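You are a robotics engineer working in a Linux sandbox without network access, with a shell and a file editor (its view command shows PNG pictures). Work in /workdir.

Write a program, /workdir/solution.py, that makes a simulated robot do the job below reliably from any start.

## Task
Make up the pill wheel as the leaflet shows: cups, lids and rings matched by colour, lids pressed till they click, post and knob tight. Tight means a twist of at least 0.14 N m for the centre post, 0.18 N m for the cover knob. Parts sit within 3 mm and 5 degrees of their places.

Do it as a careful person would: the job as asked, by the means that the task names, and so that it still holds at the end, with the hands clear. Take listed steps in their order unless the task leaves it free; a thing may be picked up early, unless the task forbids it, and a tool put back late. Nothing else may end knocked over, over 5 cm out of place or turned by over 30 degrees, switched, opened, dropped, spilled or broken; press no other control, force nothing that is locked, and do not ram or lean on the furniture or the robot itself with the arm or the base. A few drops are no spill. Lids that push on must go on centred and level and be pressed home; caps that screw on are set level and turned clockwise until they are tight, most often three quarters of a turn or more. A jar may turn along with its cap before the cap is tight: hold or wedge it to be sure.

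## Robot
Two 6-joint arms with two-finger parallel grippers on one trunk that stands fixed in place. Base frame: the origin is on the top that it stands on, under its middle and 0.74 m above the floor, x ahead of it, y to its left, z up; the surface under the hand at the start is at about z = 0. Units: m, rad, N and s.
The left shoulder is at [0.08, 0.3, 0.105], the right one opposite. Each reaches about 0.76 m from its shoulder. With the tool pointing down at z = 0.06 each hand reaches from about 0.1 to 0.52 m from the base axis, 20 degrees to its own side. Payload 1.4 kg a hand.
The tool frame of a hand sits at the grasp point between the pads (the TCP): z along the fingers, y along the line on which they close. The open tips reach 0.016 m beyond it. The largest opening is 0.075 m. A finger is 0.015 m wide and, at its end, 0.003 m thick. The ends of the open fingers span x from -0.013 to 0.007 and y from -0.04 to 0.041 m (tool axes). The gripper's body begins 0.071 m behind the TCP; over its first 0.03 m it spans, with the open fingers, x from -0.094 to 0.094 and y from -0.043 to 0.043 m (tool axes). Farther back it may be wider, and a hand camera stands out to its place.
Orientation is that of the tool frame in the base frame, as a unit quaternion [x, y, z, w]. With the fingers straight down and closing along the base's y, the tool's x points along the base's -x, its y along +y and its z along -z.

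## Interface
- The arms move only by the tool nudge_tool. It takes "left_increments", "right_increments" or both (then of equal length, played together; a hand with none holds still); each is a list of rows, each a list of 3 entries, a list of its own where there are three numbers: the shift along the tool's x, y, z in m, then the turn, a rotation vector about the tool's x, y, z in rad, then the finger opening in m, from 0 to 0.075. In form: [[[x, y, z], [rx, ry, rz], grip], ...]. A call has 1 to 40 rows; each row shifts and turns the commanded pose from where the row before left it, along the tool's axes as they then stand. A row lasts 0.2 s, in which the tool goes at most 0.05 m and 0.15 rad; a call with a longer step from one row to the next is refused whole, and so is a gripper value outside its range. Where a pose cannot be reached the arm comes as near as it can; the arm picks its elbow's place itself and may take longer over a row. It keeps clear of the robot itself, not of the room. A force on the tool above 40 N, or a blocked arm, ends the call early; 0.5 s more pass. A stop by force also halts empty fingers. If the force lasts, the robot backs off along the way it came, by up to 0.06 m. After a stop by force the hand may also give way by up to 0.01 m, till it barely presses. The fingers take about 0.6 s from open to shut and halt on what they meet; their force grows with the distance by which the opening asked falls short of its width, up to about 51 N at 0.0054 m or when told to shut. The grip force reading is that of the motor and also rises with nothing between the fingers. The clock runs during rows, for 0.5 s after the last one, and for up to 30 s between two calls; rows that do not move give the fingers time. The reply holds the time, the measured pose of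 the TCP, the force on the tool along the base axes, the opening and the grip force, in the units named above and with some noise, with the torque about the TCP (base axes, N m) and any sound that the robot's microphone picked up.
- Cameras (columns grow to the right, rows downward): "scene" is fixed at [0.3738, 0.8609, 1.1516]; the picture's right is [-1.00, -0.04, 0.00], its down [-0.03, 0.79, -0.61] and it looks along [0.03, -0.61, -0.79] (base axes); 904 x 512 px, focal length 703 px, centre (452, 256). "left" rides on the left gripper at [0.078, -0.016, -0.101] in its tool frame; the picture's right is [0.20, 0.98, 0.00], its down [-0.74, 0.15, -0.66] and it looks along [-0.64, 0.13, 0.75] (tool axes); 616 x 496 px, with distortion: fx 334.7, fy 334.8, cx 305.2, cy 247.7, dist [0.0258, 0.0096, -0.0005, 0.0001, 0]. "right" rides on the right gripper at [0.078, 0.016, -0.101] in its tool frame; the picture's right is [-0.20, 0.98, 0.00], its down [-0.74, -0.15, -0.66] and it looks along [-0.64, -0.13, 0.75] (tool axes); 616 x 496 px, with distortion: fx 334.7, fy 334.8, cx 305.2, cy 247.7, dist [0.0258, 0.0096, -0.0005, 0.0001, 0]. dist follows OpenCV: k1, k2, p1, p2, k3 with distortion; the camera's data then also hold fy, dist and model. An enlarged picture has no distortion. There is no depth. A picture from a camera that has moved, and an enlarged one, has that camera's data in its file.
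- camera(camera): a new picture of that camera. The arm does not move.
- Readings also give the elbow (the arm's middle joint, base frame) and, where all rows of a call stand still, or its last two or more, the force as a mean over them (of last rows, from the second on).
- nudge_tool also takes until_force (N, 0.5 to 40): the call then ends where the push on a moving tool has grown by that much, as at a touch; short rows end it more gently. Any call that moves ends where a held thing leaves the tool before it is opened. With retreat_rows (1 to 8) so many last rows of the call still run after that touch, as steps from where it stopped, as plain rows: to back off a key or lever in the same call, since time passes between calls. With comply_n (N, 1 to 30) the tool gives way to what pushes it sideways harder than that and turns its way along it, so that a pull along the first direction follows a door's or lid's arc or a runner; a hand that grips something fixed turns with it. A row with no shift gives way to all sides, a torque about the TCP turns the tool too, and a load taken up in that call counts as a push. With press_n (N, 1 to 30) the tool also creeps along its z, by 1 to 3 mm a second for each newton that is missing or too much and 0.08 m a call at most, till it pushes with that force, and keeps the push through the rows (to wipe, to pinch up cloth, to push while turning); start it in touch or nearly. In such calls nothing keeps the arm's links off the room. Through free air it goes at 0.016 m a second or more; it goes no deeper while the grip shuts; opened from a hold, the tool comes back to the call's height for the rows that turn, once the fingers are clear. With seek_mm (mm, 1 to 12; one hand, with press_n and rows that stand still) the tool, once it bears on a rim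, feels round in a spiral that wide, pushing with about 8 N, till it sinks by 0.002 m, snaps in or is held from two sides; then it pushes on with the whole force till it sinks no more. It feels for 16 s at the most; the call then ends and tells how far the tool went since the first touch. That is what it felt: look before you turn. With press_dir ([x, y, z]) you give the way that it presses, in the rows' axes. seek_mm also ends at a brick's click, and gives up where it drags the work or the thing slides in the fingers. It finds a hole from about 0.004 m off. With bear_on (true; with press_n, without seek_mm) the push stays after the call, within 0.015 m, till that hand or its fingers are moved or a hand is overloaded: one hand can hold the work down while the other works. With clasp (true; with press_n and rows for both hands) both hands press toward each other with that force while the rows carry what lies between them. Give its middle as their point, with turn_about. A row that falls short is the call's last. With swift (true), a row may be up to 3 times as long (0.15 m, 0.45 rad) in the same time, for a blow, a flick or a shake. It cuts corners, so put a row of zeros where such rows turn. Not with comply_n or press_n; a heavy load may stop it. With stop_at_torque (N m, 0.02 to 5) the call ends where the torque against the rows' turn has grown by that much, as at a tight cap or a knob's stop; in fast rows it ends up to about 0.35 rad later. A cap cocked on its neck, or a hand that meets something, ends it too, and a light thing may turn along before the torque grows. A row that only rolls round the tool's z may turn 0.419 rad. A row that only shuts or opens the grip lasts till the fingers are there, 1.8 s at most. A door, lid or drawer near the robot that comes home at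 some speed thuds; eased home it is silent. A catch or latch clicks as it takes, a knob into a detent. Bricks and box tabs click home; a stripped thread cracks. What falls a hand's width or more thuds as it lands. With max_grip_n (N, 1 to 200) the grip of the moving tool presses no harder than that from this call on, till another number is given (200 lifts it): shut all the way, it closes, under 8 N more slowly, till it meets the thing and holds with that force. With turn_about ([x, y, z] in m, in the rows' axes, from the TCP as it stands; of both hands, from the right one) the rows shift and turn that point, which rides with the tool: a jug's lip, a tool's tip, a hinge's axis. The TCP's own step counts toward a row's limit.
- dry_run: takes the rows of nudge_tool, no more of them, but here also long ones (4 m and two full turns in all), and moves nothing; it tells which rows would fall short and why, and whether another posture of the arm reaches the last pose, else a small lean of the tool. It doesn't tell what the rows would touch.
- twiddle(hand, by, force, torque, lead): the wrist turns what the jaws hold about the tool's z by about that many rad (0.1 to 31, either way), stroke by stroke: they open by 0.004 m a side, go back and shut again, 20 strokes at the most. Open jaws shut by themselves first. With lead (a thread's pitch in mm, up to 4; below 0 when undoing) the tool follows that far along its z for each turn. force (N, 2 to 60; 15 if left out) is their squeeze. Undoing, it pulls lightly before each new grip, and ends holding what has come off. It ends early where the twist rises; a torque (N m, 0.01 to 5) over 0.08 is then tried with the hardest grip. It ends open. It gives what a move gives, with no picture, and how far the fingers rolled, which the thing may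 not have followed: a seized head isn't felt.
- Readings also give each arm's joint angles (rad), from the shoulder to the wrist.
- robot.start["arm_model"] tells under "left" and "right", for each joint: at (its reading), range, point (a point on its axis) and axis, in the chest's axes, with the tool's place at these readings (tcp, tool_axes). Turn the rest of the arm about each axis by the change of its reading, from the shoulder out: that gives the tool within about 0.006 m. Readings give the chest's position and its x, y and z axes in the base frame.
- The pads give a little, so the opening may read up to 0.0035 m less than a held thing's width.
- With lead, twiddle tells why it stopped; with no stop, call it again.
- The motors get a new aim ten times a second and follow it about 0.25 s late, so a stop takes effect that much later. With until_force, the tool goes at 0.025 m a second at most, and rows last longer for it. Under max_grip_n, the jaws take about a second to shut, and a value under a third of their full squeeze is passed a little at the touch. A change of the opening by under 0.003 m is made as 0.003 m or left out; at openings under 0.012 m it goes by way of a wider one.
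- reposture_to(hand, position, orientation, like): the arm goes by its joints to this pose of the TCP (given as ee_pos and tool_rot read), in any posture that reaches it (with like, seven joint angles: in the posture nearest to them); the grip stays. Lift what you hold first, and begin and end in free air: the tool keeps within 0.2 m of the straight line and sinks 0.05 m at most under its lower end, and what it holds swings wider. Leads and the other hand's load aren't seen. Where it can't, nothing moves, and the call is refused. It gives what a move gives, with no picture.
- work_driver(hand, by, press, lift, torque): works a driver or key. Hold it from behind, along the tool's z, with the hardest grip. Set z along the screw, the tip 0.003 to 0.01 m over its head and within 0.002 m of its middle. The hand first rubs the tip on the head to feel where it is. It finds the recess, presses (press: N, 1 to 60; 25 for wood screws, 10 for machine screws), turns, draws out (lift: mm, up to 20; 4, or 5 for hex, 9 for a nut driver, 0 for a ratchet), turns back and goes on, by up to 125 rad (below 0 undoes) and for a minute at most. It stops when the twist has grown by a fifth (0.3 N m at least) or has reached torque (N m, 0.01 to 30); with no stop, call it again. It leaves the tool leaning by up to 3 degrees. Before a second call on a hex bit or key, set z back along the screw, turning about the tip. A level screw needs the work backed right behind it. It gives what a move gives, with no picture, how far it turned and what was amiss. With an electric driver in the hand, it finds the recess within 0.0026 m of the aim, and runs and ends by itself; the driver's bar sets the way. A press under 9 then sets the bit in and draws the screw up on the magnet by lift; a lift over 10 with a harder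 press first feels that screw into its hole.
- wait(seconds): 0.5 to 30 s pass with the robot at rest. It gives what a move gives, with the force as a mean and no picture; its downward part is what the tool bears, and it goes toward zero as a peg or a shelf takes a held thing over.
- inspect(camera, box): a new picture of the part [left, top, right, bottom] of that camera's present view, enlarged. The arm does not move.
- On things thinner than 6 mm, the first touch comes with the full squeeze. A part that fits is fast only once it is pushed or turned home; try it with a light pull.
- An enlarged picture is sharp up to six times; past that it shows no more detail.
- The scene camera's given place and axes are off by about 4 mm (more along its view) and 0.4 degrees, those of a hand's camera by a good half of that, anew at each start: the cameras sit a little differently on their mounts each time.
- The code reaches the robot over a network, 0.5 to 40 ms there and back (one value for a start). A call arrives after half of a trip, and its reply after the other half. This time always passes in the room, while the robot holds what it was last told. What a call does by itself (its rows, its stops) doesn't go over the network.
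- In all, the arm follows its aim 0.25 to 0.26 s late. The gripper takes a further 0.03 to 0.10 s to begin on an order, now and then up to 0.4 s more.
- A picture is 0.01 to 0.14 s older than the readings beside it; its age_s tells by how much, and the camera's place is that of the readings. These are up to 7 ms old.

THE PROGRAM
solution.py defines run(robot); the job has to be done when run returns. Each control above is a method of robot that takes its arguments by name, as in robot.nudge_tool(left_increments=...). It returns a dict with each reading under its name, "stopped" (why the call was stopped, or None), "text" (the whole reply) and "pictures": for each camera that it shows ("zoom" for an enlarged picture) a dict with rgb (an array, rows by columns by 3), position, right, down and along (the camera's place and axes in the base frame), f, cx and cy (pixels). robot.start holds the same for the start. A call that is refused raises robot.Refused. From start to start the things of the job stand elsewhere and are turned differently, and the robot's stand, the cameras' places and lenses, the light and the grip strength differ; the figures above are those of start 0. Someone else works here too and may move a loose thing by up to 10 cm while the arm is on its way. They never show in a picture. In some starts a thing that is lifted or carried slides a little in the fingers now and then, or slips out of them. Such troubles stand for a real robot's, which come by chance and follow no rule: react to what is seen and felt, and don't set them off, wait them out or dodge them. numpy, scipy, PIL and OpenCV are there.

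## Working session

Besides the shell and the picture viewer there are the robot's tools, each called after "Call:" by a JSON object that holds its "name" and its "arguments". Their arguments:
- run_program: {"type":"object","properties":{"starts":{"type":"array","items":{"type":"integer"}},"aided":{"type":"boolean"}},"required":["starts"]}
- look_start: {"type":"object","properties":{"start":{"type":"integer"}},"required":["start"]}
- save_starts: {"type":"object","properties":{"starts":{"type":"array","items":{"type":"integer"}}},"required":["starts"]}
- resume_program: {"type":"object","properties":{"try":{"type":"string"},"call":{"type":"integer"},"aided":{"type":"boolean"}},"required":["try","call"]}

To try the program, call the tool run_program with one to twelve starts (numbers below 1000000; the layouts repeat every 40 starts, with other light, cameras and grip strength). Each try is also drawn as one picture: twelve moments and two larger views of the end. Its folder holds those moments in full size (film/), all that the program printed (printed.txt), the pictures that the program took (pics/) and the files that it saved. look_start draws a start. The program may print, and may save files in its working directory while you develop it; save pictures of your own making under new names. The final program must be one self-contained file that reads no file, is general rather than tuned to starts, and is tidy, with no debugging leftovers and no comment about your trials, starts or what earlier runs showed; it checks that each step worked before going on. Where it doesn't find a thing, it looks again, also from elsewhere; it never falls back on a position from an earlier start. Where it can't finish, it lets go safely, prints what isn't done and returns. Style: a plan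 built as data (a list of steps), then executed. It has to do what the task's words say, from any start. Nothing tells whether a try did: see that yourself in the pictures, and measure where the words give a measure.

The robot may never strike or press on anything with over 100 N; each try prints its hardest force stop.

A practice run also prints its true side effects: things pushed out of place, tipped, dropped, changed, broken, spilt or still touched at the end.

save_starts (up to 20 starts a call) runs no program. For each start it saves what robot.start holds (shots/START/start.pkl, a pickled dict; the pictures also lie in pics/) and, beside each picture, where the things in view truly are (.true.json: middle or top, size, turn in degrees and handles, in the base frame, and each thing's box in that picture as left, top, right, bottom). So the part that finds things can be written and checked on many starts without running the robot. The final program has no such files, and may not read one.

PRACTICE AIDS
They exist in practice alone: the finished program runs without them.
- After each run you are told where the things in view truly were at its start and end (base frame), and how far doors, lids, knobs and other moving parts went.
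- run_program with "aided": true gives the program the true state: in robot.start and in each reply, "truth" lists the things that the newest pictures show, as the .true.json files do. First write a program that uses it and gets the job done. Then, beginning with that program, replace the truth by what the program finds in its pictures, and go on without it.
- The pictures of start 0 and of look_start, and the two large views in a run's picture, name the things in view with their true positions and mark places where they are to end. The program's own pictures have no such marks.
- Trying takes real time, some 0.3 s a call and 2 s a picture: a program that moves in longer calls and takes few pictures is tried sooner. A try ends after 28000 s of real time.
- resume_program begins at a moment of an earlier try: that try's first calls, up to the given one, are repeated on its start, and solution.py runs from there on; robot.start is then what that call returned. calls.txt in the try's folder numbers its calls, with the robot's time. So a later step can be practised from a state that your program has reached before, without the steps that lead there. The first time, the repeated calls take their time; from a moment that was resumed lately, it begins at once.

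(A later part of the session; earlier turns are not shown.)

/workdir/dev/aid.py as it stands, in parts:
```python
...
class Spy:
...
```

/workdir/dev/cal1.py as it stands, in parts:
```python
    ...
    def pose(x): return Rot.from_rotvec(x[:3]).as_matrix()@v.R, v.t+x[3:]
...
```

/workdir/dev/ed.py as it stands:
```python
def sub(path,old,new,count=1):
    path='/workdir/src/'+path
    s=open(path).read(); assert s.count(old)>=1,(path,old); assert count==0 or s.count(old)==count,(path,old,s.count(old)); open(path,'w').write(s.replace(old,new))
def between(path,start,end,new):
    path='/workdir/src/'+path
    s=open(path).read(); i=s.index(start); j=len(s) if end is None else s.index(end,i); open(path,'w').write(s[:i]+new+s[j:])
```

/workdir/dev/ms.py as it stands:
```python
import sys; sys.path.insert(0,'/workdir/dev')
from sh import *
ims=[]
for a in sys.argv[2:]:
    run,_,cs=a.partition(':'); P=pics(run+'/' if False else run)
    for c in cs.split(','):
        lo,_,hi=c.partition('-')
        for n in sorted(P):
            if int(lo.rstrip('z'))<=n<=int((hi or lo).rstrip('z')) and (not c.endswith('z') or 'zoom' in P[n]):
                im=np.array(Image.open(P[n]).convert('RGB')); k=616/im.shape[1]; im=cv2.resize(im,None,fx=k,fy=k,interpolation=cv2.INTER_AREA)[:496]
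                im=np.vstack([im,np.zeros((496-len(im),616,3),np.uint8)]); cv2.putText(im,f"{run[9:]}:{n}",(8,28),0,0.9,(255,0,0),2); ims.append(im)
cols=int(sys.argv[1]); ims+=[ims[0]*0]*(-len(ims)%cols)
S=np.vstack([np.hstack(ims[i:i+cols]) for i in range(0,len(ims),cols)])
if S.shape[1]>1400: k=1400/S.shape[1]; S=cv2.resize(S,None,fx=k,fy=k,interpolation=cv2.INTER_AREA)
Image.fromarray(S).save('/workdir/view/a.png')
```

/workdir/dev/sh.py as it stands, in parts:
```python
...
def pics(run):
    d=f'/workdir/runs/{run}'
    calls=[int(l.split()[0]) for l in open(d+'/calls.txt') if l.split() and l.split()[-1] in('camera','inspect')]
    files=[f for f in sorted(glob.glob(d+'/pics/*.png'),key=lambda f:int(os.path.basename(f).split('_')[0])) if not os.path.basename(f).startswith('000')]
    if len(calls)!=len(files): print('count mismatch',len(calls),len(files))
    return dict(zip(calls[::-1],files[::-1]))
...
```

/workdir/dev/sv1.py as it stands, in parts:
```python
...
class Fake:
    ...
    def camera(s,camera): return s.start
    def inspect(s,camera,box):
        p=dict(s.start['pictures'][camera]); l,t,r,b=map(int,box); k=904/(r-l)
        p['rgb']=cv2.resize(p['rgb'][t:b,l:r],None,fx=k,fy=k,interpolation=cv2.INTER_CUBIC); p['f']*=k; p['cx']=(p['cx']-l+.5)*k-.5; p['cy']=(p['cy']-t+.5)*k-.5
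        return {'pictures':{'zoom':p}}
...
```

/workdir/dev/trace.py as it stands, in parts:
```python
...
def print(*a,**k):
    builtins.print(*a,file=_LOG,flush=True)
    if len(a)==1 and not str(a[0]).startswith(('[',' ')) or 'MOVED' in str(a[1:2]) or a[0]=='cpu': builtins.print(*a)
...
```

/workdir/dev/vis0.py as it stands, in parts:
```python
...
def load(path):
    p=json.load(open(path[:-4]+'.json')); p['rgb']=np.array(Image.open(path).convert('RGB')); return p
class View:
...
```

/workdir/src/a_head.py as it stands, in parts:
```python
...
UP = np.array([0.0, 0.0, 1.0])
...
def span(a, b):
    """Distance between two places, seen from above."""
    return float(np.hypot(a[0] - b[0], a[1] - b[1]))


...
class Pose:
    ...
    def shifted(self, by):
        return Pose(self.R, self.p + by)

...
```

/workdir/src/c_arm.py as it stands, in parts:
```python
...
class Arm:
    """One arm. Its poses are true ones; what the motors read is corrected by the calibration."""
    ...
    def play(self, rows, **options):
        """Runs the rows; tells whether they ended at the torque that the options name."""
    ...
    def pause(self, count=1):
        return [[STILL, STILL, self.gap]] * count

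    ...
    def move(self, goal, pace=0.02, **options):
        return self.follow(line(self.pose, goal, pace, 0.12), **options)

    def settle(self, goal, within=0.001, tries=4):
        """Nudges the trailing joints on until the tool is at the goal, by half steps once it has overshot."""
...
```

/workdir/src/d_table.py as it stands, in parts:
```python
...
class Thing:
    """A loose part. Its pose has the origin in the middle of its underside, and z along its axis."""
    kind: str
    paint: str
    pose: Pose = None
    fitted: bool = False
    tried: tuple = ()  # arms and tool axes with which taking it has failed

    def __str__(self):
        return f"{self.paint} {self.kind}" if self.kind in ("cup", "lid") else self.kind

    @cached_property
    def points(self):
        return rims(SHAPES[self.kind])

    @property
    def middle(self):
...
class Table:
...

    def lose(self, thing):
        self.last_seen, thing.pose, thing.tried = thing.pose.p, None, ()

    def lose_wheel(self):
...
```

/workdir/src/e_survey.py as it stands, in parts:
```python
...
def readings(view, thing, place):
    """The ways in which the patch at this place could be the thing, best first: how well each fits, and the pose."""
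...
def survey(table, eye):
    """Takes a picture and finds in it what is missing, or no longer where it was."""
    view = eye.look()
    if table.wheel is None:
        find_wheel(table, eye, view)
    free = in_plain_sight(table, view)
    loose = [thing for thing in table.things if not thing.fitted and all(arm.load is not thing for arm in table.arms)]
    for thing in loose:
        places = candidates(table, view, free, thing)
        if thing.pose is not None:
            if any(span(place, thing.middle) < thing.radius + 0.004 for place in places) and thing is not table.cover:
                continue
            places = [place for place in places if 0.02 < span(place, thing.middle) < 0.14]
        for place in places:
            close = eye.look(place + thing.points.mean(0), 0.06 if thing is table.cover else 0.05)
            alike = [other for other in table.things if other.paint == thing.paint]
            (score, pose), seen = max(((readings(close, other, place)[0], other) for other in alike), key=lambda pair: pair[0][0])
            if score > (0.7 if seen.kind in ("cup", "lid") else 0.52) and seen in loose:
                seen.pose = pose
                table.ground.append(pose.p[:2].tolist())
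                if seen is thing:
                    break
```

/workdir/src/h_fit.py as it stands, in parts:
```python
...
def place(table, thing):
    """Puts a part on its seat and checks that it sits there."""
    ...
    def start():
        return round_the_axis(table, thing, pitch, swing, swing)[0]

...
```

```bash
cd /workdir; for a in "4046:fingers missed" "4048:not where it was" "4051:does not get down" "4060:left the tool"; do r=${a%%:*}; echo "== $r"; grep -m2 -B7 -A9 "^[a-z].*${a#*:}" runs/060_start$r/trace.txt | grep -v "^       " | cut -c1-200; done
```

```text
== 4046
[ 680  812.0s]     heard: snap
[ 680  812.0s]    -> press 16 moved [-0.27  0.21  7.88] F [-0.1, 0.6, 15.0] yaw -50
[ 685  815.6s]    -> height 1.3 truth [[0.036, 0.047], 0]
[ 685  815.6s] place pink lid
[ 687  815.6s]  take left pink lid (3.8943 0.0000 0.0000 0.0000)
[ 690  821.5s]     -> pin pink lid shift [ 2.33 -0.62  0.69] share 1.00 hollow 1.00
[ 694  825.6s]     -> lower gap 10 res 0.17 [[1,-1,-2],[0,1,-2],[0,1,-3],[0,0,1]]
set the pink lid on: the fingers missed the pink lid
[ 695  829.9s] recover
[ 698  834.4s]  find_all None
[ 698  834.4s]   search [ 0.4  -0.06  0.  ]
[ 708  852.9s]    -> missing []
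[ 708  852.9s] place pink lid
[ 710  852.9s]  take left pink lid (3.7171 0.0000 0.0000 0.0000)
[ 713  858.0s]     -> pin pink lid shift [-0.4   0.73  1.56] share 0.95 hollow 0.99
[ 718  863.0s]     -> lower gap 10 res 0.18 [[-1,0,1],[0,1,-2],[0,1,-5],[0,0,2],[0,-1,0]]
[ 721  867.0s]    -> pink lid: off [  8.6    3.89 -24.  ] tilt 0/1 open 0.0355 seen [ 0.58 -0.18 -0.97]
== 4048
[ 119  104.2s]    -> scatter 0.43 11
[ 119  104.2s]   -> [  4.89 -11.32   0.38 -70.71 -34.88  53.87 -11.91   8.32   1.21   1.08   7.22  -1.26   8.12  -4.16  -2.62   2.18] [-2.96  0.44  2.32]
[ 119  104.2s] find_all None
[ 119  104.2s]  search [0.35 0.15 0.  ]
[ 120  104.2s]   -> missing []
[ 120  104.2s] place post
[ 121  104.2s]  examine post
set the post on: the post is not where it was
[ 133  128.4s] recover
[ 133  128.4s]  find_all None
[ 133  128.4s]   search [ 0.17 -0.55  0.01]
[ 135  128.4s]    -> missing []
[ 135  128.4s] place post
[ 136  128.4s]  examine post
[ 140  141.3s]    -> post: [ 134.49 -559.42   12.8 ] truth None 1.0084057212741389 None
[ 141  141.3s]  take right post (0.0176 -0.6000 0.0000 0.0000)
[ 144  148.8s]     -> pin post shift [-14.44   7.08  -0.63] share 0.25 hollow 1.00
set the post on: the post is not where it was
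[ 144  148.8s] recover
[ 145  150.5s]  find_all None
[ 145  150.5s]   search [ 0.13 -0.56  0.01]
[ 147  150.5s]    -> missing []
[ 147  150.5s] place post
[ 148  150.5s]  examine post
[ 154  168.9s]    -> post: [503.02  -5.78  12.97] truth None 7.941195158194212 None
[ 157  181.0s]  take right post (0.1386 0.6000 0.0000 0.0000)
[ 160  189.3s]     -> pin post shift [2.07 0.91 1.26] share 0.54 hollow 1.03
== 4051
[ 847  963.1s]     left hand out of reach, approached as far as the arm can: row 1 (row 1: the arm would meet the robot's body; short by 0.008 m and 0.0 rad)
[ 848  963.8s]     left hand out of reach, approached as far as the arm can: row 1 (row 1: the arm would meet the robot's body; short by 0.009 m and 0.0 rad)
[ 849  964.5s]     left hand out of reach, approached as far as the arm can: row 1 (row 1: the arm would meet the robot's body; short by 0.008 m and 0.0 rad)
[ 850  965.2s]     left hand out of reach, approached as far as the arm can: row 1 (row 1: the arm would meet the robot's body; short by 0.009 m and 0.0 rad)
[ 851  966.0s]     left hand out of reach, approached as far as the arm can: row 1 (row 1: the arm would meet the robot's body; short by 0.008 m and 0.0 rad)
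[ 852  966.7s]     left hand out of reach, approached as far as the arm can: row 1 (row 1: the arm would meet the robot's body; short by 0.009 m and 0.0 rad)
[ 852  966.7s]     -> lower gap 10 res 0.21 [[0,-1,2],[0,0,-1],[1,0,2],[1,0,8],[1,0,8],[1,0,8],[1,0,8],[1,0,8],[1,0,8]]
set the blue lid on: the hand does not get down to the blue lid
[ 852  966.7s] recover
[ 854  969.5s] place blue lid
[ 858  969.5s]    -> barred left [  -8.65 -159.36   24.55] -9 0
[ 861  969.5s]    -> barred left [  -8.66 -159.01   24.55] 11 0
[ 865  982.5s]  take right blue lid (2.9028 0.0000 0.0000 0.0000)
[ 869  994.7s]     -> pin blue lid shift [-2.11  5.22 -1.62] share 1.00 hollow 1.01
[ 873  998.8s]     -> lower gap 10 res 0.59 [[0,-1,0],[0,1,-1],[0,1,1],[0,0,0]]
[ 876 1002.7s]    -> blue lid: off [ -6.74   2.02 -13.57] tilt 0/0 open 0.0351 seen [-0.59  0.64  0.62]
[ 876 1002.7s]  set_down right P[0. 0. 0.]t0
== 4060
[ 507  635.2s]  set_down left P[0. 0. 0.]t0
[ 517  646.5s]  take left green cup (0.0915 0.0000 0.0000 0.0000)
[ 520  648.8s]     -> pin green cup shift [-0.13  1.63  1.44] share 1.00 hollow 0.37
[ 527  655.6s]     -> lower gap 10 res 0.19 [[0,1,0],[-1,0,2],[-2,0,-5],[0,0,-3],[1,1,3],[2,-1,4],[0,0,1]]
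[ 530  659.5s]    -> green cup: off [ -5.36   3.52 -18.56] tilt 0/0 open 0.0336 seen [ 0.91  0.05 -1.29]
[ 530  659.5s]  set_on green cup
[ 533  662.3s]    stopped: stopped in row 4 (left hand): the held thing left the tool; the commanded pose is now the measured one
put the green cup in its ring: the left arm stopped in row 4 (left hand): the held thing left the tool; the commanded pose is now the measured one
[ 533  662.3s] recover
[ 535  664.7s]  find_all None
[ 535  664.7s]   search [0.48 0.34 0.1 ]
[ 537  664.7s]    -> missing []
[ 537  664.7s] place green cup
[ 539  664.7s]  take left green cup (6.1900 0.0000 0.0000 0.0000)
[ 542  667.7s]     -> pin green cup shift [0.31 1.29 1.49] share 0.98 hollow 0.39
[ 549  674.3s]     -> lower gap 10 res 0.14 [[1,0,-1],[-1,1,0],[-1,0,0],[1,0,2],[0,0,-4],[0,-1,-3],[0,0,-1]]
[ 552  678.2s]    -> green cup: off [ -4.38   3.63 -18.41] tilt 0/1 open 0.0343 seen [ 0.66  0.03 -0.74]
```

```bash
cd /workdir && ls runs/060_start4048/pics | grep png | sed -n 1,200p | tr '\n' ' ' | cut -c1-1800; echo; python dev/ms.py 3 060_start4048:120-147
```

```text
000_left.png 000_right.png 000_scene.png 001_scene.png 010_scene.png 011_zoom.png 012_zoom.png 013_scene.png 018_scene.png 019_zoom.png 020_zoom.png 021_zoom.png 023_zoom.png 024_zoom.png 025_zoom.png 026_zoom.png 027_zoom.png 028_zoom.png 029_zoom.png 030_zoom.png 031_zoom.png 032_zoom.png 033_zoom.png 034_zoom.png 035_zoom.png 036_zoom.png 037_scene.png 043_left.png 047_left.png 051_left.png 056_left.png 060_left.png 065_left.png 069_left.png 073_left.png 078_left.png 083_left.png 084_scene.png 093_right.png 097_right.png 1003_zoom.png 1009_zoom.png 1010_left.png 1013_left.png 1021_left.png 1025_left.png 1026_zoom.png 102_right.png 1031_left.png 1039_left.png 1040_zoom.png 1041_scene.png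 1047_zoom.png 1055_zoom.png 106_right.png 1072_zoom.png 1079_zoom.png 1085_zoom.png 1086_left.png 1090_left.png 1098_left.png 1102_left.png 1103_zoom.png 1108_left.png 1116_left.png 1117_zoom.png 1118_scene.png 111_right.png 1122_zoom.png 1131_zoom.png 1146_zoom.png 1152_zoom.png 1157_zoom.png 1158_left.png 115_right.png 1162_left.png 1165_left.png 1169_left.png 1170_zoom.png 1171_scene.png 1177_zoom.png 1184_zoom.png 1202_zoom.png 1209_zoom.png 120_right.png 1214_zoom.png 1215_left.png 1218_left.png 1226_left.png 1230_left.png 1237_left.png 1239_zoom.png 1241_left.png 1244_left.png 1248_left.png 1249_zoom.png 124_right.png 1252_left.png 1258_left.png 1267_left.png 1275_left.png 1284_left.png 128_right.png 1293_left.png 1301_left.png 1309_left.png 1316_left.png 1323_left.png 1332_left.png 133_right.png 1340_left.png 1347_left.png 1348_zoom.png 134_scene.png 135_scene.png 140_zoom.png 145_zoom.png 150_zoom.png 151_scene.png 152_zoom.png 153_scene.png 157_zoom.png 162_zoom.png 164_scene.png 165_zoom.png 166_scene.png 173_zoom.png 180_zoom.png 189_zoom.png 207_zoom.png 212_zoom.png 220_z
```

View /workdir/view/a.png

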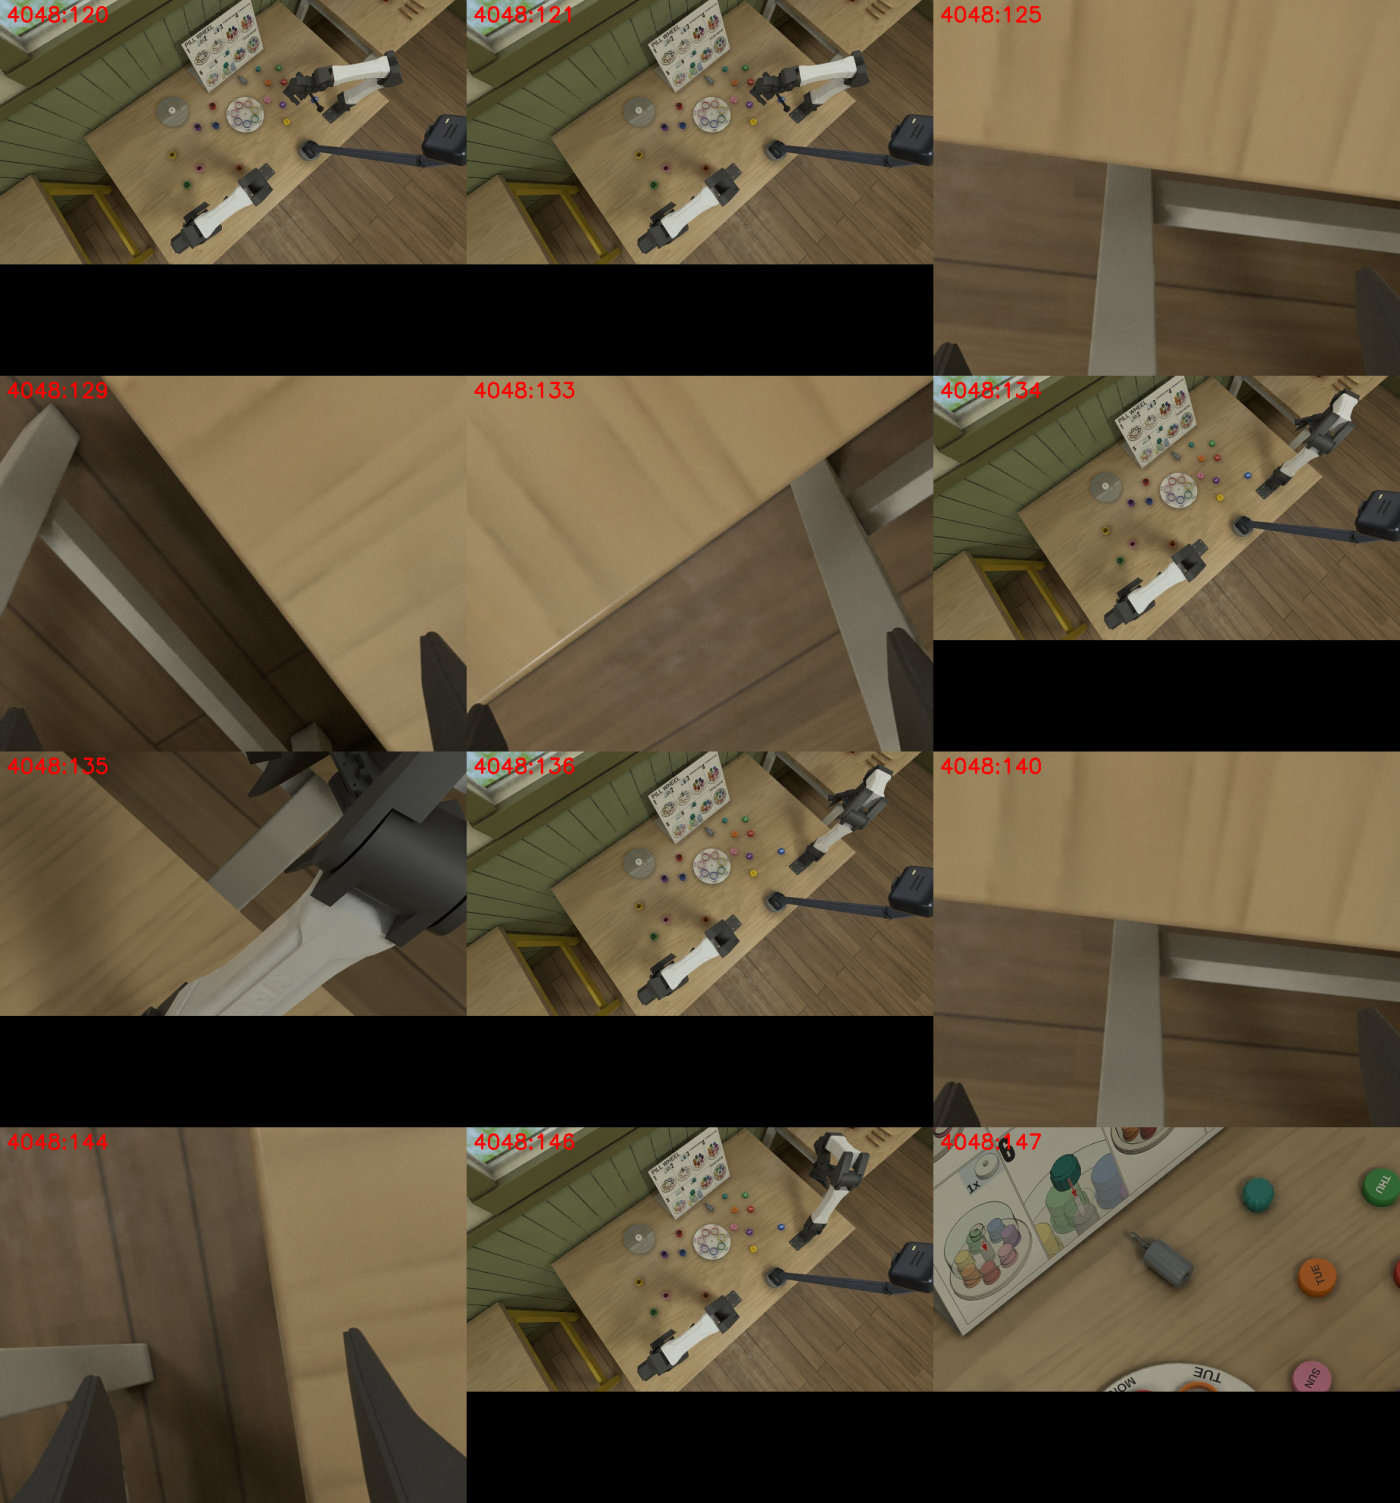

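```bash
cd /workdir && cat dev/sh.py | head -40; grep -H -A3 "examine post" runs/0[46]*/trace.txt | grep -- "-> post:" | sed 's/runs.//; s/.trace.txt//' | awk '{print $1,$(NF-6),$(NF-5),$(NF-4),$(NF-3),$(NF-2)}' | grep -v "off\|tilt" | head -40; grep -h "pin post" runs/04[79]*/trace.txt runs/060*/trace.txt | sed 's/.*share //' | awk '{print $1}' | sort | tr '\n' ' '
```

```text
import sys,glob,os,numpy as np,cv2
from PIL import Image
def pics(run):
    d=f'/workdir/runs/{run}'
    calls=[int(l.split()[0]) for l in open(d+'/calls.txt') if l.split() and l.split()[-1] in('camera','inspect')]
    files=[f for f in sorted(glob.glob(d+'/pics/*.png'),key=lambda f:int(os.path.basename(f).split('_')[0])) if not os.path.basename(f).startswith('000')]
    if len(calls)!=len(files): print('count mismatch',len(calls),len(files))
    return dict(zip(calls[::-1],files[::-1]))
if __name__=='__main__':
    P=pics(sys.argv[1]); cols=int(sys.argv[2]); ims=[]; want=[]
    for a in sys.argv[3:]:
        lo,_,hi=a.partition('-'); want+=[n for n in sorted(P) if int(lo)<=n<=int(hi or lo)]
    for n in want:
        im=np.array(Image.open(P[n]).convert('RGB')); k=616/im.shape[1]; im=cv2.resize(im,None,fx=k,fy=k,interpolation=cv2.INTER_AREA)[:496]
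        im=np.vstack([im,np.zeros((496-len(im),616,3),np.uint8)]); cv2.putText(im,str(n),(8,28),0,0.9,(255,0,0),2); ims.append(im)
    ims+=[ims[0]*0]*(-len(ims)%cols)
    S=np.vstack([np.hstack(ims[i:i+cols]) for i in range(0,len(ims),cols)])
    if S.shape[1]>1500: k=1500/S.shape[1]; S=cv2.resize(S,None,fx=k,fy=k,interpolation=cv2.INTER_AREA)
    Image.fromarray(S).save('/workdir/view/a.png')
047_start3147-[ [490.8 -25.67 12.66] truth None
047_start3147-[ [198.16 -81.25 0.15] truth None
049_start3215-[ [352.4 -70.46 12.77] truth None
049_start3215-[ 278.54 -103.39 12.67] truth None
049_start3215-[ [202.98 19.95 -0.21] truth None
049_start3222-[ -17.97 12.6 ] truth None
049_start3222-[ [202.64 119.14 -0.28] truth None
049_start3239-[ [368.17 -90.83 12.81] truth None
049_start3239-[ -118.6 13.3 ] truth None
049_start3239-[ [141.64 119.88 -0.24] truth None
060_start4041-[ [406.76 14.82 12.56] truth None
060_start4041-[ 16.12 12.6 ] truth None
060_start4041-[ [379.51 -3.2 -0.08] truth None
060_start4048-[ -559.42 12.8 ] truth None
060_start4048-[ [503.02 -5.78 12.97] truth None
060_start4048-[ [255.98 -26.56 12.69] truth None
060_start4048-[ [181.12 79.88 -0.34] truth None
0.25 0.54 0.55 0.57 0.58 0.58 0.59 0.59 0.60 0.60 0.60 0.61 0.62 0.62 0.62 0.62 0.63 0.63 0.63 0.63 0.63 0.64 0.64 0.64 0.64 0.64 0.64 0.65 0.65 0.65 0.65 0.66 0.66 0.66 0.66 0.66 0.66 0.66 0.66 0.66 0.66 0.66 0.67 0.67 0.67 0.67 0.68 0.68 0.68 0.68 0.68 0.68 0.68 0.68 0.68 0.69 0.69 0.69 0.69 0.69 0.69 0.69 0.70 0.70 0.70 0.70 0.70 0.70 0.70 0.71 0.72 0.72 0.73 0.73 0.73 0.75 
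```

```bash
cd /workdir && cat > dev/postscore.py <<'E'
import sys,glob,json; sys.path.insert(0,'/workdir/dev')
from sh import *
exec(''.join(open(f).read() for f in sorted(glob.glob('/workdir/src/*.py'))))
def pic(f):
    d=json.load(open(f[:-4]+'.json')); d['rgb']=np.array(Image.open(f).convert('RGB')); return d
post=Thing('post','grey')
for run in sorted(glob.glob('runs/060_*')):
    P=pics(run[5:]); out=[]
    first=[l for l in open(run+'/trace.txt') if l.startswith('       post')][0]
    for n in sorted(P):
        if 'zoom' in P[n] and (17<n<23 or '4048' in run and 120<n<155):
            v=View(pic(P[n])); ray=v.pose.R@np.append((v.size/2-v.centre)/v.focal,1); place=(v.pose.p+ray*(0.021-v.pose.p[2])/ray[2])*[1,1,0]
            out.append(f"{n}:{place[0]:.2f},{place[1]:.2f}={readings(v,post,place)[0][0]:.2f}")
    print(run[5:],' '.join(out))
E
OMP_NUM_THREADS=1 python dev/postscore.py
```

```text
060_start4041 18:0.26,-0.13=0.39 19:0.51,0.26=0.37 20:0.45,-0.18=0.32 21:0.26,0.38=0.53 22:0.14,0.08=0.41
060_start4042 18:0.24,-0.10=0.30 19:0.55,0.27=0.43 20:0.16,-0.07=0.32 21:0.45,0.41=0.42 22:0.22,0.23=0.30
060_start4046 18:0.48,-0.01=0.74 19:0.29,-0.13=0.32 20:0.46,0.17=0.42 21:0.46,-0.06=0.41 22:0.17,0.26=0.51
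060_start4048 18:0.37,-0.17=0.32 19:0.51,0.23=0.38 20:0.42,-0.09=0.32 21:0.17,0.33=0.68 22:0.43,0.55=0.43 125:0.16,-0.53=0.51 129:0.15,-0.53=0.50 133:0.17,-0.53=0.38 135:0.15,-0.55=0.58 140:0.16,-0.53=0.49 144:0.16,-0.55=0.35 147:0.53,-0.00=0.65 154:0.51,0.00=0.66
060_start4049 18:0.36,0.49=0.37 19:0.35,0.10=0.31 20:0.18,0.54=0.39 21:0.16,0.25=0.27 22:0.44,-0.33=0.29
060_start4051 18:0.53,0.10=0.37 19:0.18,-0.13=0.34 20:0.38,0.27=0.39 21:0.18,0.04=0.32 22:0.63,0.34=0.40
060_start4052 18:0.50,-0.06=0.77 19:0.48,0.24=0.33 20:0.34,-0.23=0.33 21:0.26,-0.07=0.33 22:0.45,0.43=0.32
060_start4058 18:0.41,0.29=0.38 19:0.35,-0.18=0.33 20:0.25,0.40=0.39 21:0.23,-0.02=0.28 22:0.45,0.48=0.39
060_start4060 18:0.52,0.16=0.36 19:0.19,-0.15=0.34 20:0.45,0.38=0.52 21:0.23,0.00=0.35 22:0.54,0.36=0.44
060_start4061 18:0.19,0.18=0.32 19:0.60,0.26=0.34 20:0.30,-0.12=0.34 21:0.48,0.40=0.34 22:0.22,0.26=0.36
```

```bash
cd /workdir && cat > dev/coverscore.py <<'E'
import sys,glob,json,re; sys.path.insert(0,'/workdir/dev')
from sh import *
exec(''.join(open(f).read() for f in sorted(glob.glob('/workdir/src/*.py'))))
def pic(f):
    d=json.load(open(f[:-4]+'.json')); d['rgb']=np.array(Image.open(f).convert('RGB')); return d
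for run in sorted(glob.glob('runs/060_*')):
    P=pics(run[5:]); out=[]; ck=eval(open(run+'/ck_post.txt').read()); cp=np.array(ck['things'][-2][0][1])
    for n in sorted(P):
        if 'zoom' in P[n] and 12<n<42:
            v=View(pic(P[n])); ray=v.pose.R@np.append((v.size/2-v.centre)/v.focal,1)
            place=(v.pose.p+ray*(0.05-v.pose.p[2])/ray[2])*[1,1,0]
            if span(place,cp)<0.05: out.append(f"cover {n}={readings(v,Thing('cover','clear'),place)[0][0]:.2f}")
            if not out:
                place=(v.pose.p+ray*(0.021-v.pose.p[2])/ray[2])*[1,1,0]; out.append(f"post {n}:{place[0]:.2f},{place[1]:.2f}={readings(v,Thing('post','grey'),place)[0][0]:.2f}")
    print(run[5:],' '.join(out))
E
OMP_NUM_THREADS=1 python dev/coverscore.py
```

```text
060_start4041 post 17:0.43,0.02=0.71 cover 32=0.85
060_start4042 post 17:0.40,-0.03=0.70 cover 32=0.86 cover 35=0.87
060_start4046 post 17:0.21,-0.55=0.29 cover 32=0.94
060_start4048 post 17:0.15,-0.55=0.58 cover 32=0.95
060_start4049 post 17:0.48,0.18=0.67 cover 32=0.91
060_start4051 post 17:0.39,-0.11=0.73 cover 32=0.93
060_start4052 post 17:0.22,0.03=0.29 cover 32=0.91
060_start4058 post 17:0.44,0.06=0.75 cover 34=0.93 cover 41=0.93
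060_start4060 post 17:0.32,-0.07=0.65 cover 32=0.95
060_start4061 post 17:0.47,-0.01=0.70 cover 32=0.91
```

```bash
cd /workdir && python - <<'E'
import sys; sys.path.insert(0,'dev')
from ed import *
sub('d_table.py','''    tried: tuple = ()  # arms and tool axes with which taking it has failed
''','''    tried: tuple = ()  # arms and tool axes with which taking it has failed
    missed_at: tuple = ()  # places where it was thought to be, and was not
''')
sub('d_table.py','''    def lose(self, thing):
''','''    def lose(self, thing):
        thing.missed_at += (thing.middle,)
''')
sub('e_survey.py','''    for thing in loose:
        places = candidates''','''    scores = {}
    for thing in loose:
        places = candidates''')
between('e_survey.py','''            if score > (0.7 if seen.kind''',None,'''            score -= 0.04 * sum(span(place, missed) < 0.05 for missed in seen.missed_at)
            if seen in loose and score > scores.get(seen, 0.7 if seen.kind in ("cup", "lid") else 0.52):
                seen.pose, scores[seen] = pose, score
            if scores.get(thing, 0.0) > 0.68:
                break
    table.ground += [thing.pose.p[:2].tolist() for thing in scores]


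''')
E
tail -c 400 old/src_051/e_survey.py | cat -A | tail -4; python dev/ms.py 3 060_start4046:686-713
```

```text
                if seen is thing:$
                    break$
$
$
```

View /workdir/view/a.png

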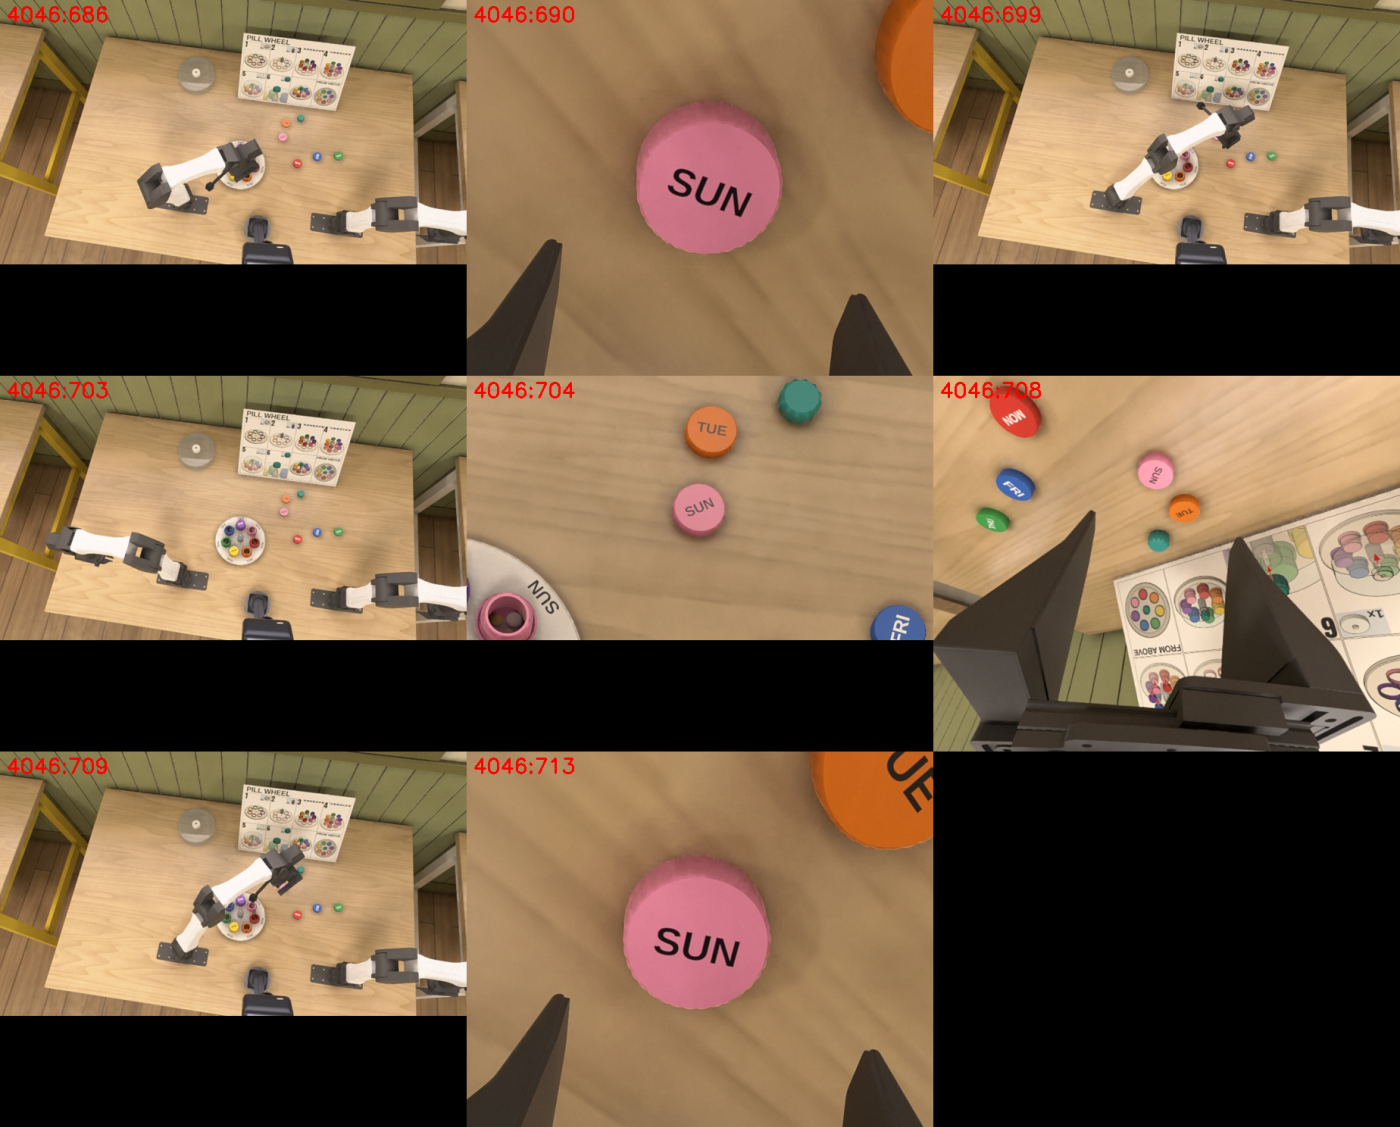

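```bash
cd /workdir && cat > solution.py <<'E'
def run(robot):
    def show(r):
        print({k:r[k] for k in r if k.startswith('left_') and k[5:9] in('ee_p','open','grip','cont')}, [l for l in r['text'].split('\n') if not l.startswith(('left','right','chest'))])
        z=robot.inspect(camera='left',box=[170,150,450,375])
        for t in z.get('truth',[]):
            if 'pink cup lid' in t['name']: print(t['centre'],t['tilt'])
    show(robot.start)
    show(robot.nudge_tool(left_increments=[[[0,0,0],[0,0,0],0.0]]*3,max_grip_n=16))
    show(robot.nudge_tool(left_increments=[[[0,0,0],[0,0,0],0.0]]*3,max_grip_n=16))
E
sed -n 690,697p runs/060_start4046/calls.txt
```

```text
690 821.6 s inspect
691 822.8 s nudge_tool
692 823.7 s nudge_tool
693 824.6 s nudge_tool
694 825.6 s nudge_tool
695 829.9 s nudge_tool
696 831.3 s nudge_tool
697 833.0 s nudge_tool
```

Call:
{"name": "resume_program", "arguments": {"try": "060_start4046", "call": 694, "aided": true}}

```text
start 4046: the program ran to its end; ended at 831 s after 5 calls; force stops 0; side effects: pills pink lid is still touched; picture: runs/061_start4046/film.png
truly, at the start (base frame, m): pill wheel base middle [0.24, 0.098, 0.013], turned -3.0 degrees; red pill cup middle [0.454, 0.167, 0.014], turned 80.0 degrees; orange pill cup middle [0.157, 0.262, 0.014], turned -131.0 degrees; yellow pill cup middle [0.407, 0.426, 0.014], turned 109.0 degrees; green pill cup middle [0.222, 0.478, 0.014], turned -8.0 degrees; blue pill cup middle [0.273, 0.275, 0.014], turned -12.0 degrees; purple pill cup middle [0.324, 0.353, 0.014], turned -11.0 degrees; pink pill cup middle [0.162, 0.401, 0.014], turned -48.0 degrees; clear cover middle [0.605, 0.34, 0.029], turned -168.0 degrees; red cup lid middle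 [0.28, -0.13, 0.006], turned -102.0 degrees; orange cup lid middle [0.447, -0.068, 0.006], turned -92.0 degrees; yellow cup lid middle [0.275, -0.042, 0.006], turned -91.0 degrees; green cup lid middle [0.335, -0.292, 0.006], turned 123.0 degrees; blue cup lid middle [0.32, -0.207, 0.006], turned -9.0 degrees; purple cup lid middle [0.109, -0.086, 0.006], turned -105.0 degrees; pink cup lid middle [0.383, -0.06, 0.006], turned -58.0 degrees
truly, at the end (base frame, m): pill wheel base middle [0.242, 0.098, 0.013], turned -6.0 degrees; red pill cup middle [0.236, 0.04, 0.028], turned 41.0 degrees; orange pill cup middle [0.194, 0.066, 0.028], turned 129.0 degrees; yellow pill cup middle [0.188, 0.116, 0.028], turned 1.0 degrees; purple pill cup middle [0.3, 0.104, 0.028], turned -61.0 degrees; clear cover middle [0.605, 0.34, 0.029], turned -168.0 degrees; red cup lid middle [0.28, -0.13, 0.006], turned -102.0 degrees; orange cup lid middle [0.447, -0.068, 0.006], turned -92.0 degrees; yellow cup lid middle [0.188, 0.116, 0.042], turned -61.0 degrees; green cup lid middle [0.335, -0.292, 0.006], turned 123.0 degrees; blue cup lid middle [0.32, -0.207, 0.006], turned -9.0 degrees; purple cup lid middle [0.3, 0.104, 0.042], turned -65.0 degrees; pink cup lid middle [0.388, -0.065, 0.006], turned -58.0 degrees; leaflet middle [0.629, -0.06, 0.133], turned -90.0 degrees
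{'left_ee_pos': [0.3842, -0.0598, 0.0247], 'left_contact_force': [-0.4, 0.8, -1.1], 'left_opening': 0.0566, 'left_grip_force': 0.1} ['time_s: 825.6']
[0.383, -0.06, 0.006] 0
{'left_ee_pos': [0.3854, -0.0602, 0.0303], 'left_contact_force': [1.1, -2.8, 1.8], 'left_opening': 0.0, 'left_grip_force': 1.3} ['time_s: 830.0']
[0.388, -0.065, 0.006] 0
{'left_ee_pos': [0.3854, -0.0602, 0.0303], 'left_contact_force': [1.2, -2.1, 2.0], 'left_opening': 0.0, 'left_grip_force': 0.7} ['time_s: 831.1']
[0.388, -0.065, 0.006] 0
```

```bash
cd /workdir && python dev/ms.py 3 061_start4046:1-2000 060_start4046:720; grep -A1 "^\[.*calibrate left" runs/060_start4046/trace.txt | head -3; grep -B1 "calibrate right" runs/060_start4046/trace.txt | cut -c1-200; grep "open 0" runs/060_start4046/trace.txt | sed 's/off.*open/open/'
```

```text
count mismatch 193 3
[  34   20.7s] calibrate left [array([0.25, 0.1 , 0.  ])]
[  39   42.5s]    -> scatter 0.12 8
[  71   71.2s]   -> [ 11.1   -0.83 -11.18   6.65 -13.21  -2.31   8.     1.78  -2.64  12.13  -4.69  11.2    5.66  -2.67  -7.8   -0.58] [-1.88 -1.16  2.79]
[  72   71.2s] calibrate right [[ 0.31 -0.11  0.01]
[ 195  205.5s]    -> post: open 0.0252 seen [-0.02  0.39 -1.21]
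[ 225  253.1s]    -> post: open 0.0252 seen [ 1.53  0.17 -0.05]
[ 252  291.8s]    -> post: open 0.0252 seen [-0.68 -0.03 -0.45]
[ 365  509.0s]    -> orange cup: open 0.0337 seen [ 0.09 -0.07 -0.13]
[ 385  529.2s]    -> orange cup: open 0.0337 seen [ 0.34 -0.01 -0.32]
[ 418  564.0s]    -> pink cup: open 0.034 seen [ 0.2  -0.04 -0.31]
[ 448  594.0s]    -> blue cup: open 0.034 seen [ 0.25 -0.06 -0.23]
[ 478  621.5s]    -> green cup: open 0.034 seen [ 0.79 -0.12 -1.05]
[ 511  651.7s]    -> purple cup: open 0.034 seen [ 0.38 -0.11 -0.62]
[ 542  681.4s]    -> yellow cup: open 0.0344 seen [ 0.73 -0.01 -1.  ]
[ 575  715.5s]    -> red cup: open 0.0337 seen [ 0.27 -0.09 -0.43]
[ 606  742.9s]    -> purple lid: open 0.0352 seen [ 0.04 -0.17 -0.21]
[ 651  784.7s]    -> yellow lid: open 0.0352 seen [-0.17 -0.16  0.1 ]
[ 721  867.0s]    -> pink lid: open 0.0355 seen [ 0.58 -0.18 -0.97]
[ 764  907.4s]    -> red lid: open 0.0352 seen [ 0.65 -0.04 -1.19]
[ 814  963.8s]    -> orange lid: open 0.0352 seen [-0.08  0.27 -0.07]
[ 840 1003.8s]    -> orange lid: open 0.0352 seen [-0.03 -0.16 -0.16]
[ 885 1052.4s]    -> blue lid: open 0.0352 seen [-0.19  0.25  0.18]
[ 909 1089.5s]    -> blue lid: open 0.0352 seen [ 0.14 -0.16 -0.33]
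[ 953 1135.4s]    -> green lid: open 0.0352 seen [-0.24  0.22  0.16]
[ 977 1172.7s]    -> green lid: open 0.0352 seen [ 0.17 -0.18 -0.52]
[1024 1221.8s]    -> cover: open 0.0329 seen [ 0.58 -0.14 -0.88]
[1044 1243.0s]    -> cover: open 0.0329 seen [ 0.69 -0.24 -1.05]
[1077 1285.9s]    -> knob: open 0.0292 seen [ 0.27  0.06 -0.61]
[1102 1325.1s]    -> knob: open 0.0292 seen [ 0.44  0.11 -0.48]
```

View /workdir/view/a.png

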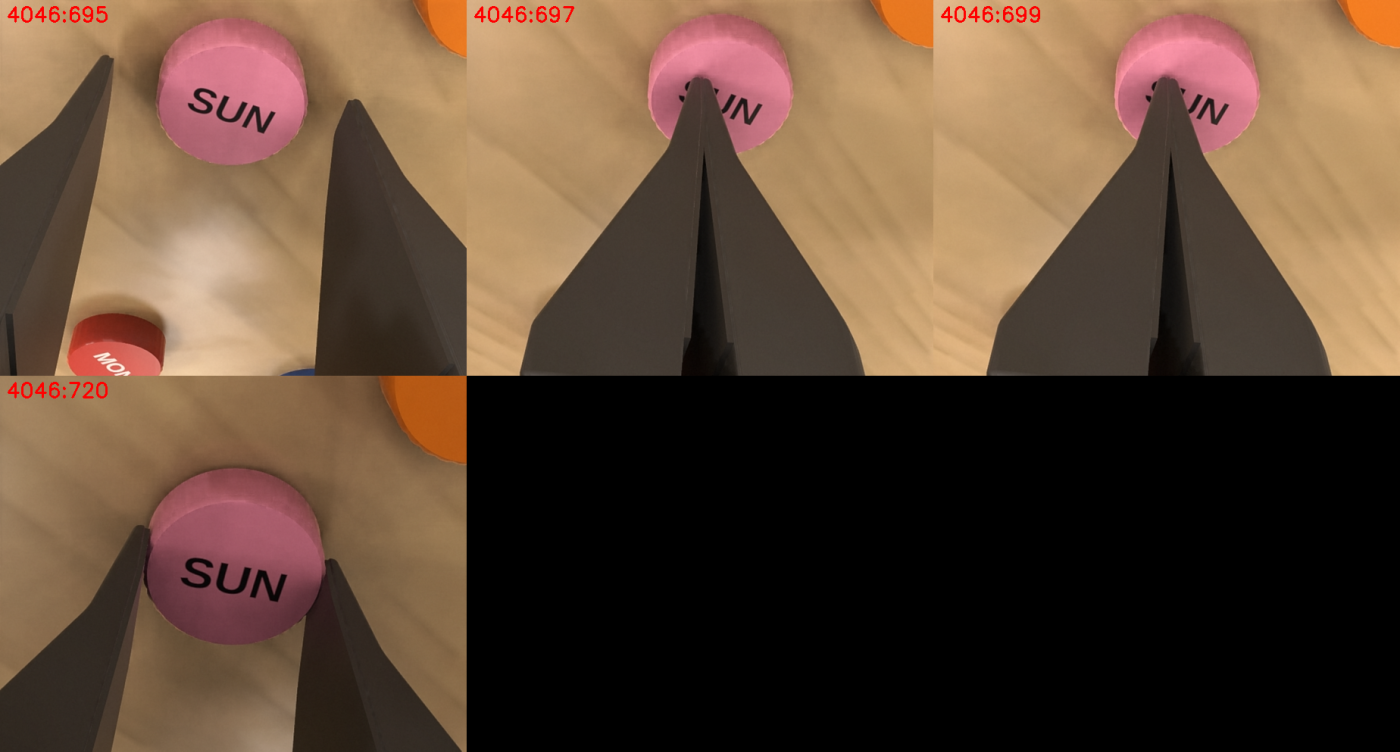

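```bash
cd /workdir && cat > dev/x_creep.py <<'E'
def run(robot):
    robot=Spy(robot); first=robot.start
    robot.start=dict(robot.start); robot.start['pictures']={'left':robot.camera(camera='left')['pictures']['left']}
    arm=Arm(robot,'left'); arm.gap=arm.opening
    def watch(n,goal):
        out=[np.round((arm.pose.p-goal.p)*1000,1).tolist()]
        for _ in range(n): arm.play(arm.pause()); out.append(np.round((arm.pose.p-goal.p)*1000,1).tolist())
        return out
    print(watch(5,arm.pose))
    C=arm.pose.shifted([-0.01,0.01,0.03]); rng=np.random.default_rng(0)
    for k in range(24):
        goal=C.shifted(rng.uniform(-0.01,0.01,3))
        arm.move(goal.shifted(0.02*UP)); arm.settle(goal.shifted(0.009*UP),0.003,tries=3); n=robot.n
        arm.settle(goal,0.0012); n=robot.n-n; w=watch(3,goal)
        print(n,w[0],w[1],w[-1],'drift %.1f %.1f'%(np.linalg.norm(np.subtract(w[1],w[0])),np.linalg.norm(np.subtract(w[-1],w[1]))))
E
cat src/*.py dev/aid.py dev/x_creep.py > solution.py
```

```text
(no output)
```

Call:
{"name": "resume_program", "arguments": {"try": "060_start4046", "call": 694, "aided": true}}

```text
start 4046: the program ran to its end; ended at 993 s after 192 calls; force stops 0; side effects: none; picture: runs/062_start4046/film.png
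truly, at the start (base frame, m): pill wheel base middle [0.24, 0.098, 0.013], turned -3.0 degrees; red pill cup middle [0.454, 0.167, 0.014], turned 80.0 degrees; orange pill cup middle [0.157, 0.262, 0.014], turned -131.0 degrees; yellow pill cup middle [0.407, 0.426, 0.014], turned 109.0 degrees; green pill cup middle [0.222, 0.478, 0.014], turned -8.0 degrees; blue pill cup middle [0.273, 0.275, 0.014], turned -12.0 degrees; purple pill cup middle [0.324, 0.353, 0.014], turned -11.0 degrees; pink pill cup middle [0.162, 0.401, 0.014], turned -48.0 degrees; clear cover middle [0.605, 0.34, 0.029], turned -168.0 degrees; red cup lid middle [0.28, -0.13, 0.006], turned -102.0 degrees; orange cup lid middle [0.447, -0.068, 0.006], turned -92.0 degrees; yellow cup lid middle [0.275, -0.042, 0.006], turned -91.0 degrees; green cup lid middle [0.335, -0.292, 0.006], turned 123.0 degrees; blue cup lid middle [0.32, -0.207, 0.006], turned -9.0 degrees; purple cup lid middle [0.109, -0.086, 0.006], turned -105.0 degrees; pink cup lid middle [0.383, -0.06, 0.006], turned -58.0 degrees
truly, at the end (base frame, m): pill wheel base middle [0.242, 0.098, 0.013], turned -6.0 degrees; red pill cup middle [0.236, 0.04, 0.028], turned 41.0 degrees; orange pill cup middle [0.194, 0.066, 0.028], turned 129.0 degrees; pink pill cup middle [0.283, 0.057, 0.028], turned -169.0 degrees; clear cover middle [0.605, 0.34, 0.029], turned -168.0 degrees; red cup lid middle [0.28, -0.13, 0.006], turned -102.0 degrees; orange cup lid middle [0.447, -0.068, 0.006], turned -92.0 degrees; yellow cup lid middle [0.188, 0.116, 0.042], turned -61.0 degrees; green cup lid middle [0.335, -0.292, 0.006], turned 123.0 degrees; blue cup lid middle [0.32, -0.207, 0.006], turned -9.0 degrees; purple cup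 lid middle [0.3, 0.104, 0.042], turned -65.0 degrees; pink cup lid middle [0.383, -0.06, 0.006], turned -58.0 degrees; cover knob middle [0.477, -0.127, 0.009], turned -54.0 degrees; leaflet middle [0.629, -0.06, 0.133], turned -90.0 degrees
[[0.0, 0.0, 0.0], [0.0, -0.1, 0.0], [0.0, -0.1, 0.0], [0.0, -0.1, 0.0], [0.0, -0.1, 0.0], [0.0, -0.1, 0.0]]
4 [1.1, -1.3, 1.7] [1.2, -1.3, 1.7] [1.2, -1.3, 1.7] drift 0.1 0.0
2 [-0.1, -0.3, -0.3] [-0.1, -0.3, -0.3] [-0.1, -0.3, -0.3] drift 0.0 0.0
2 [0.5, -0.3, 0.0] [0.4, -0.3, -0.3] [0.4, -0.3, -0.3] drift 0.3 0.0
3 [0.4, -0.3, -1.0] [0.3, -0.1, -1.4] [0.3, -0.1, -1.4] drift 0.5 0.0
5 [1.3, -0.6, 3.2] [1.3, -0.6, 3.2] [1.3, -0.6, 3.2] drift 0.0 0.0
3 [0.6, -0.2, 0.2] [0.2, -0.3, 0.4] [0.2, -0.3, 0.4] drift 0.5 0.0
4 [-0.2, 0.9, -3.0] [-0.2, 0.9, -3.0] [-0.2, 0.9, -3.0] drift 0.0 0.0
4 [-0.8, -0.7, -0.2] [-0.9, -0.7, -0.3] [-0.9, -0.7, -0.3] drift 0.1 0.0
2 [-0.1, -0.3, -1.3] [-0.1, -0.3, -1.3] [-0.1, -0.3, -1.3] drift 0.0 0.0
2 [0.3, 0.5, -1.0] [0.2, 0.5, -1.0] [0.2, 0.5, -1.0] drift 0.1 0.0
1 [-1.2, 0.0, -0.1] [-1.4, 0.1, -1.0] [-1.4, 0.1, -1.0] drift 0.9 0.0
2 [0.2, -0.1, 0.3] [0.2, -0.1, 0.3] [0.2, -0.1, 0.3] drift 0.0 0.0
4 [1.1, 0.1, 2.6] [1.6, 0.6, 2.5] [1.6, 0.6, 2.5] drift 0.7 0.0
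1 [-0.8, -0.7, -0.4] [-0.8, -0.7, -0.5] [-0.8, -0.7, -0.5] drift 0.1 0.0
2 [0.2, -0.8, 0.1] [0.2, -0.8, 0.2] [0.2, -0.8, 0.2] drift 0.1 0.0
1 [0.1, 0.5, -0.1] [0.1, 0.5, -0.1] [0.1, 0.5, -0.1] drift 0.0 0.0
2 [0.2, 0.1, 1.2] [0.2, 0.1, 1.3] [0.2, 0.1, 1.3] drift 0.1 0.0
4 [0.9, -0.8, 2.2] [0.9, -0.8, 2.2] [0.9, -0.8, 2.2] drift 0.0 0.0
1 [-0.3, 0.2, 1.4] [-0.3, 0.3, 1.3] [-0.3, 0.3, 1.3] drift 0.1 0.0
1 [0.9, 0.2, 0.6] [0.9, 0.2, 0.6] [0.9, 0.2, 0.6] drift 0.0 0.0
4 [0.0, -0.7, 1.2] [0.0, -0.7, 1.2] [0.0, -0.7, 1.2] drift 0.0 0.0
4 [0.4, 0.5, -2.0] [0.4, 0.5, -2.0] [0.4, 0.5, -2.0] drift 0.0 0.0
1 [-0.3, -0.3, 1.5] [-0.3, -0.2, 1.3] [-0.3, -0.2, 1.3] drift 0.2 0.0
4 [0.6, -0.2, 0.9] [0.5, -0.4, 0.5] [0.5, -0.4, 0.5] drift 0.5 0.0
```

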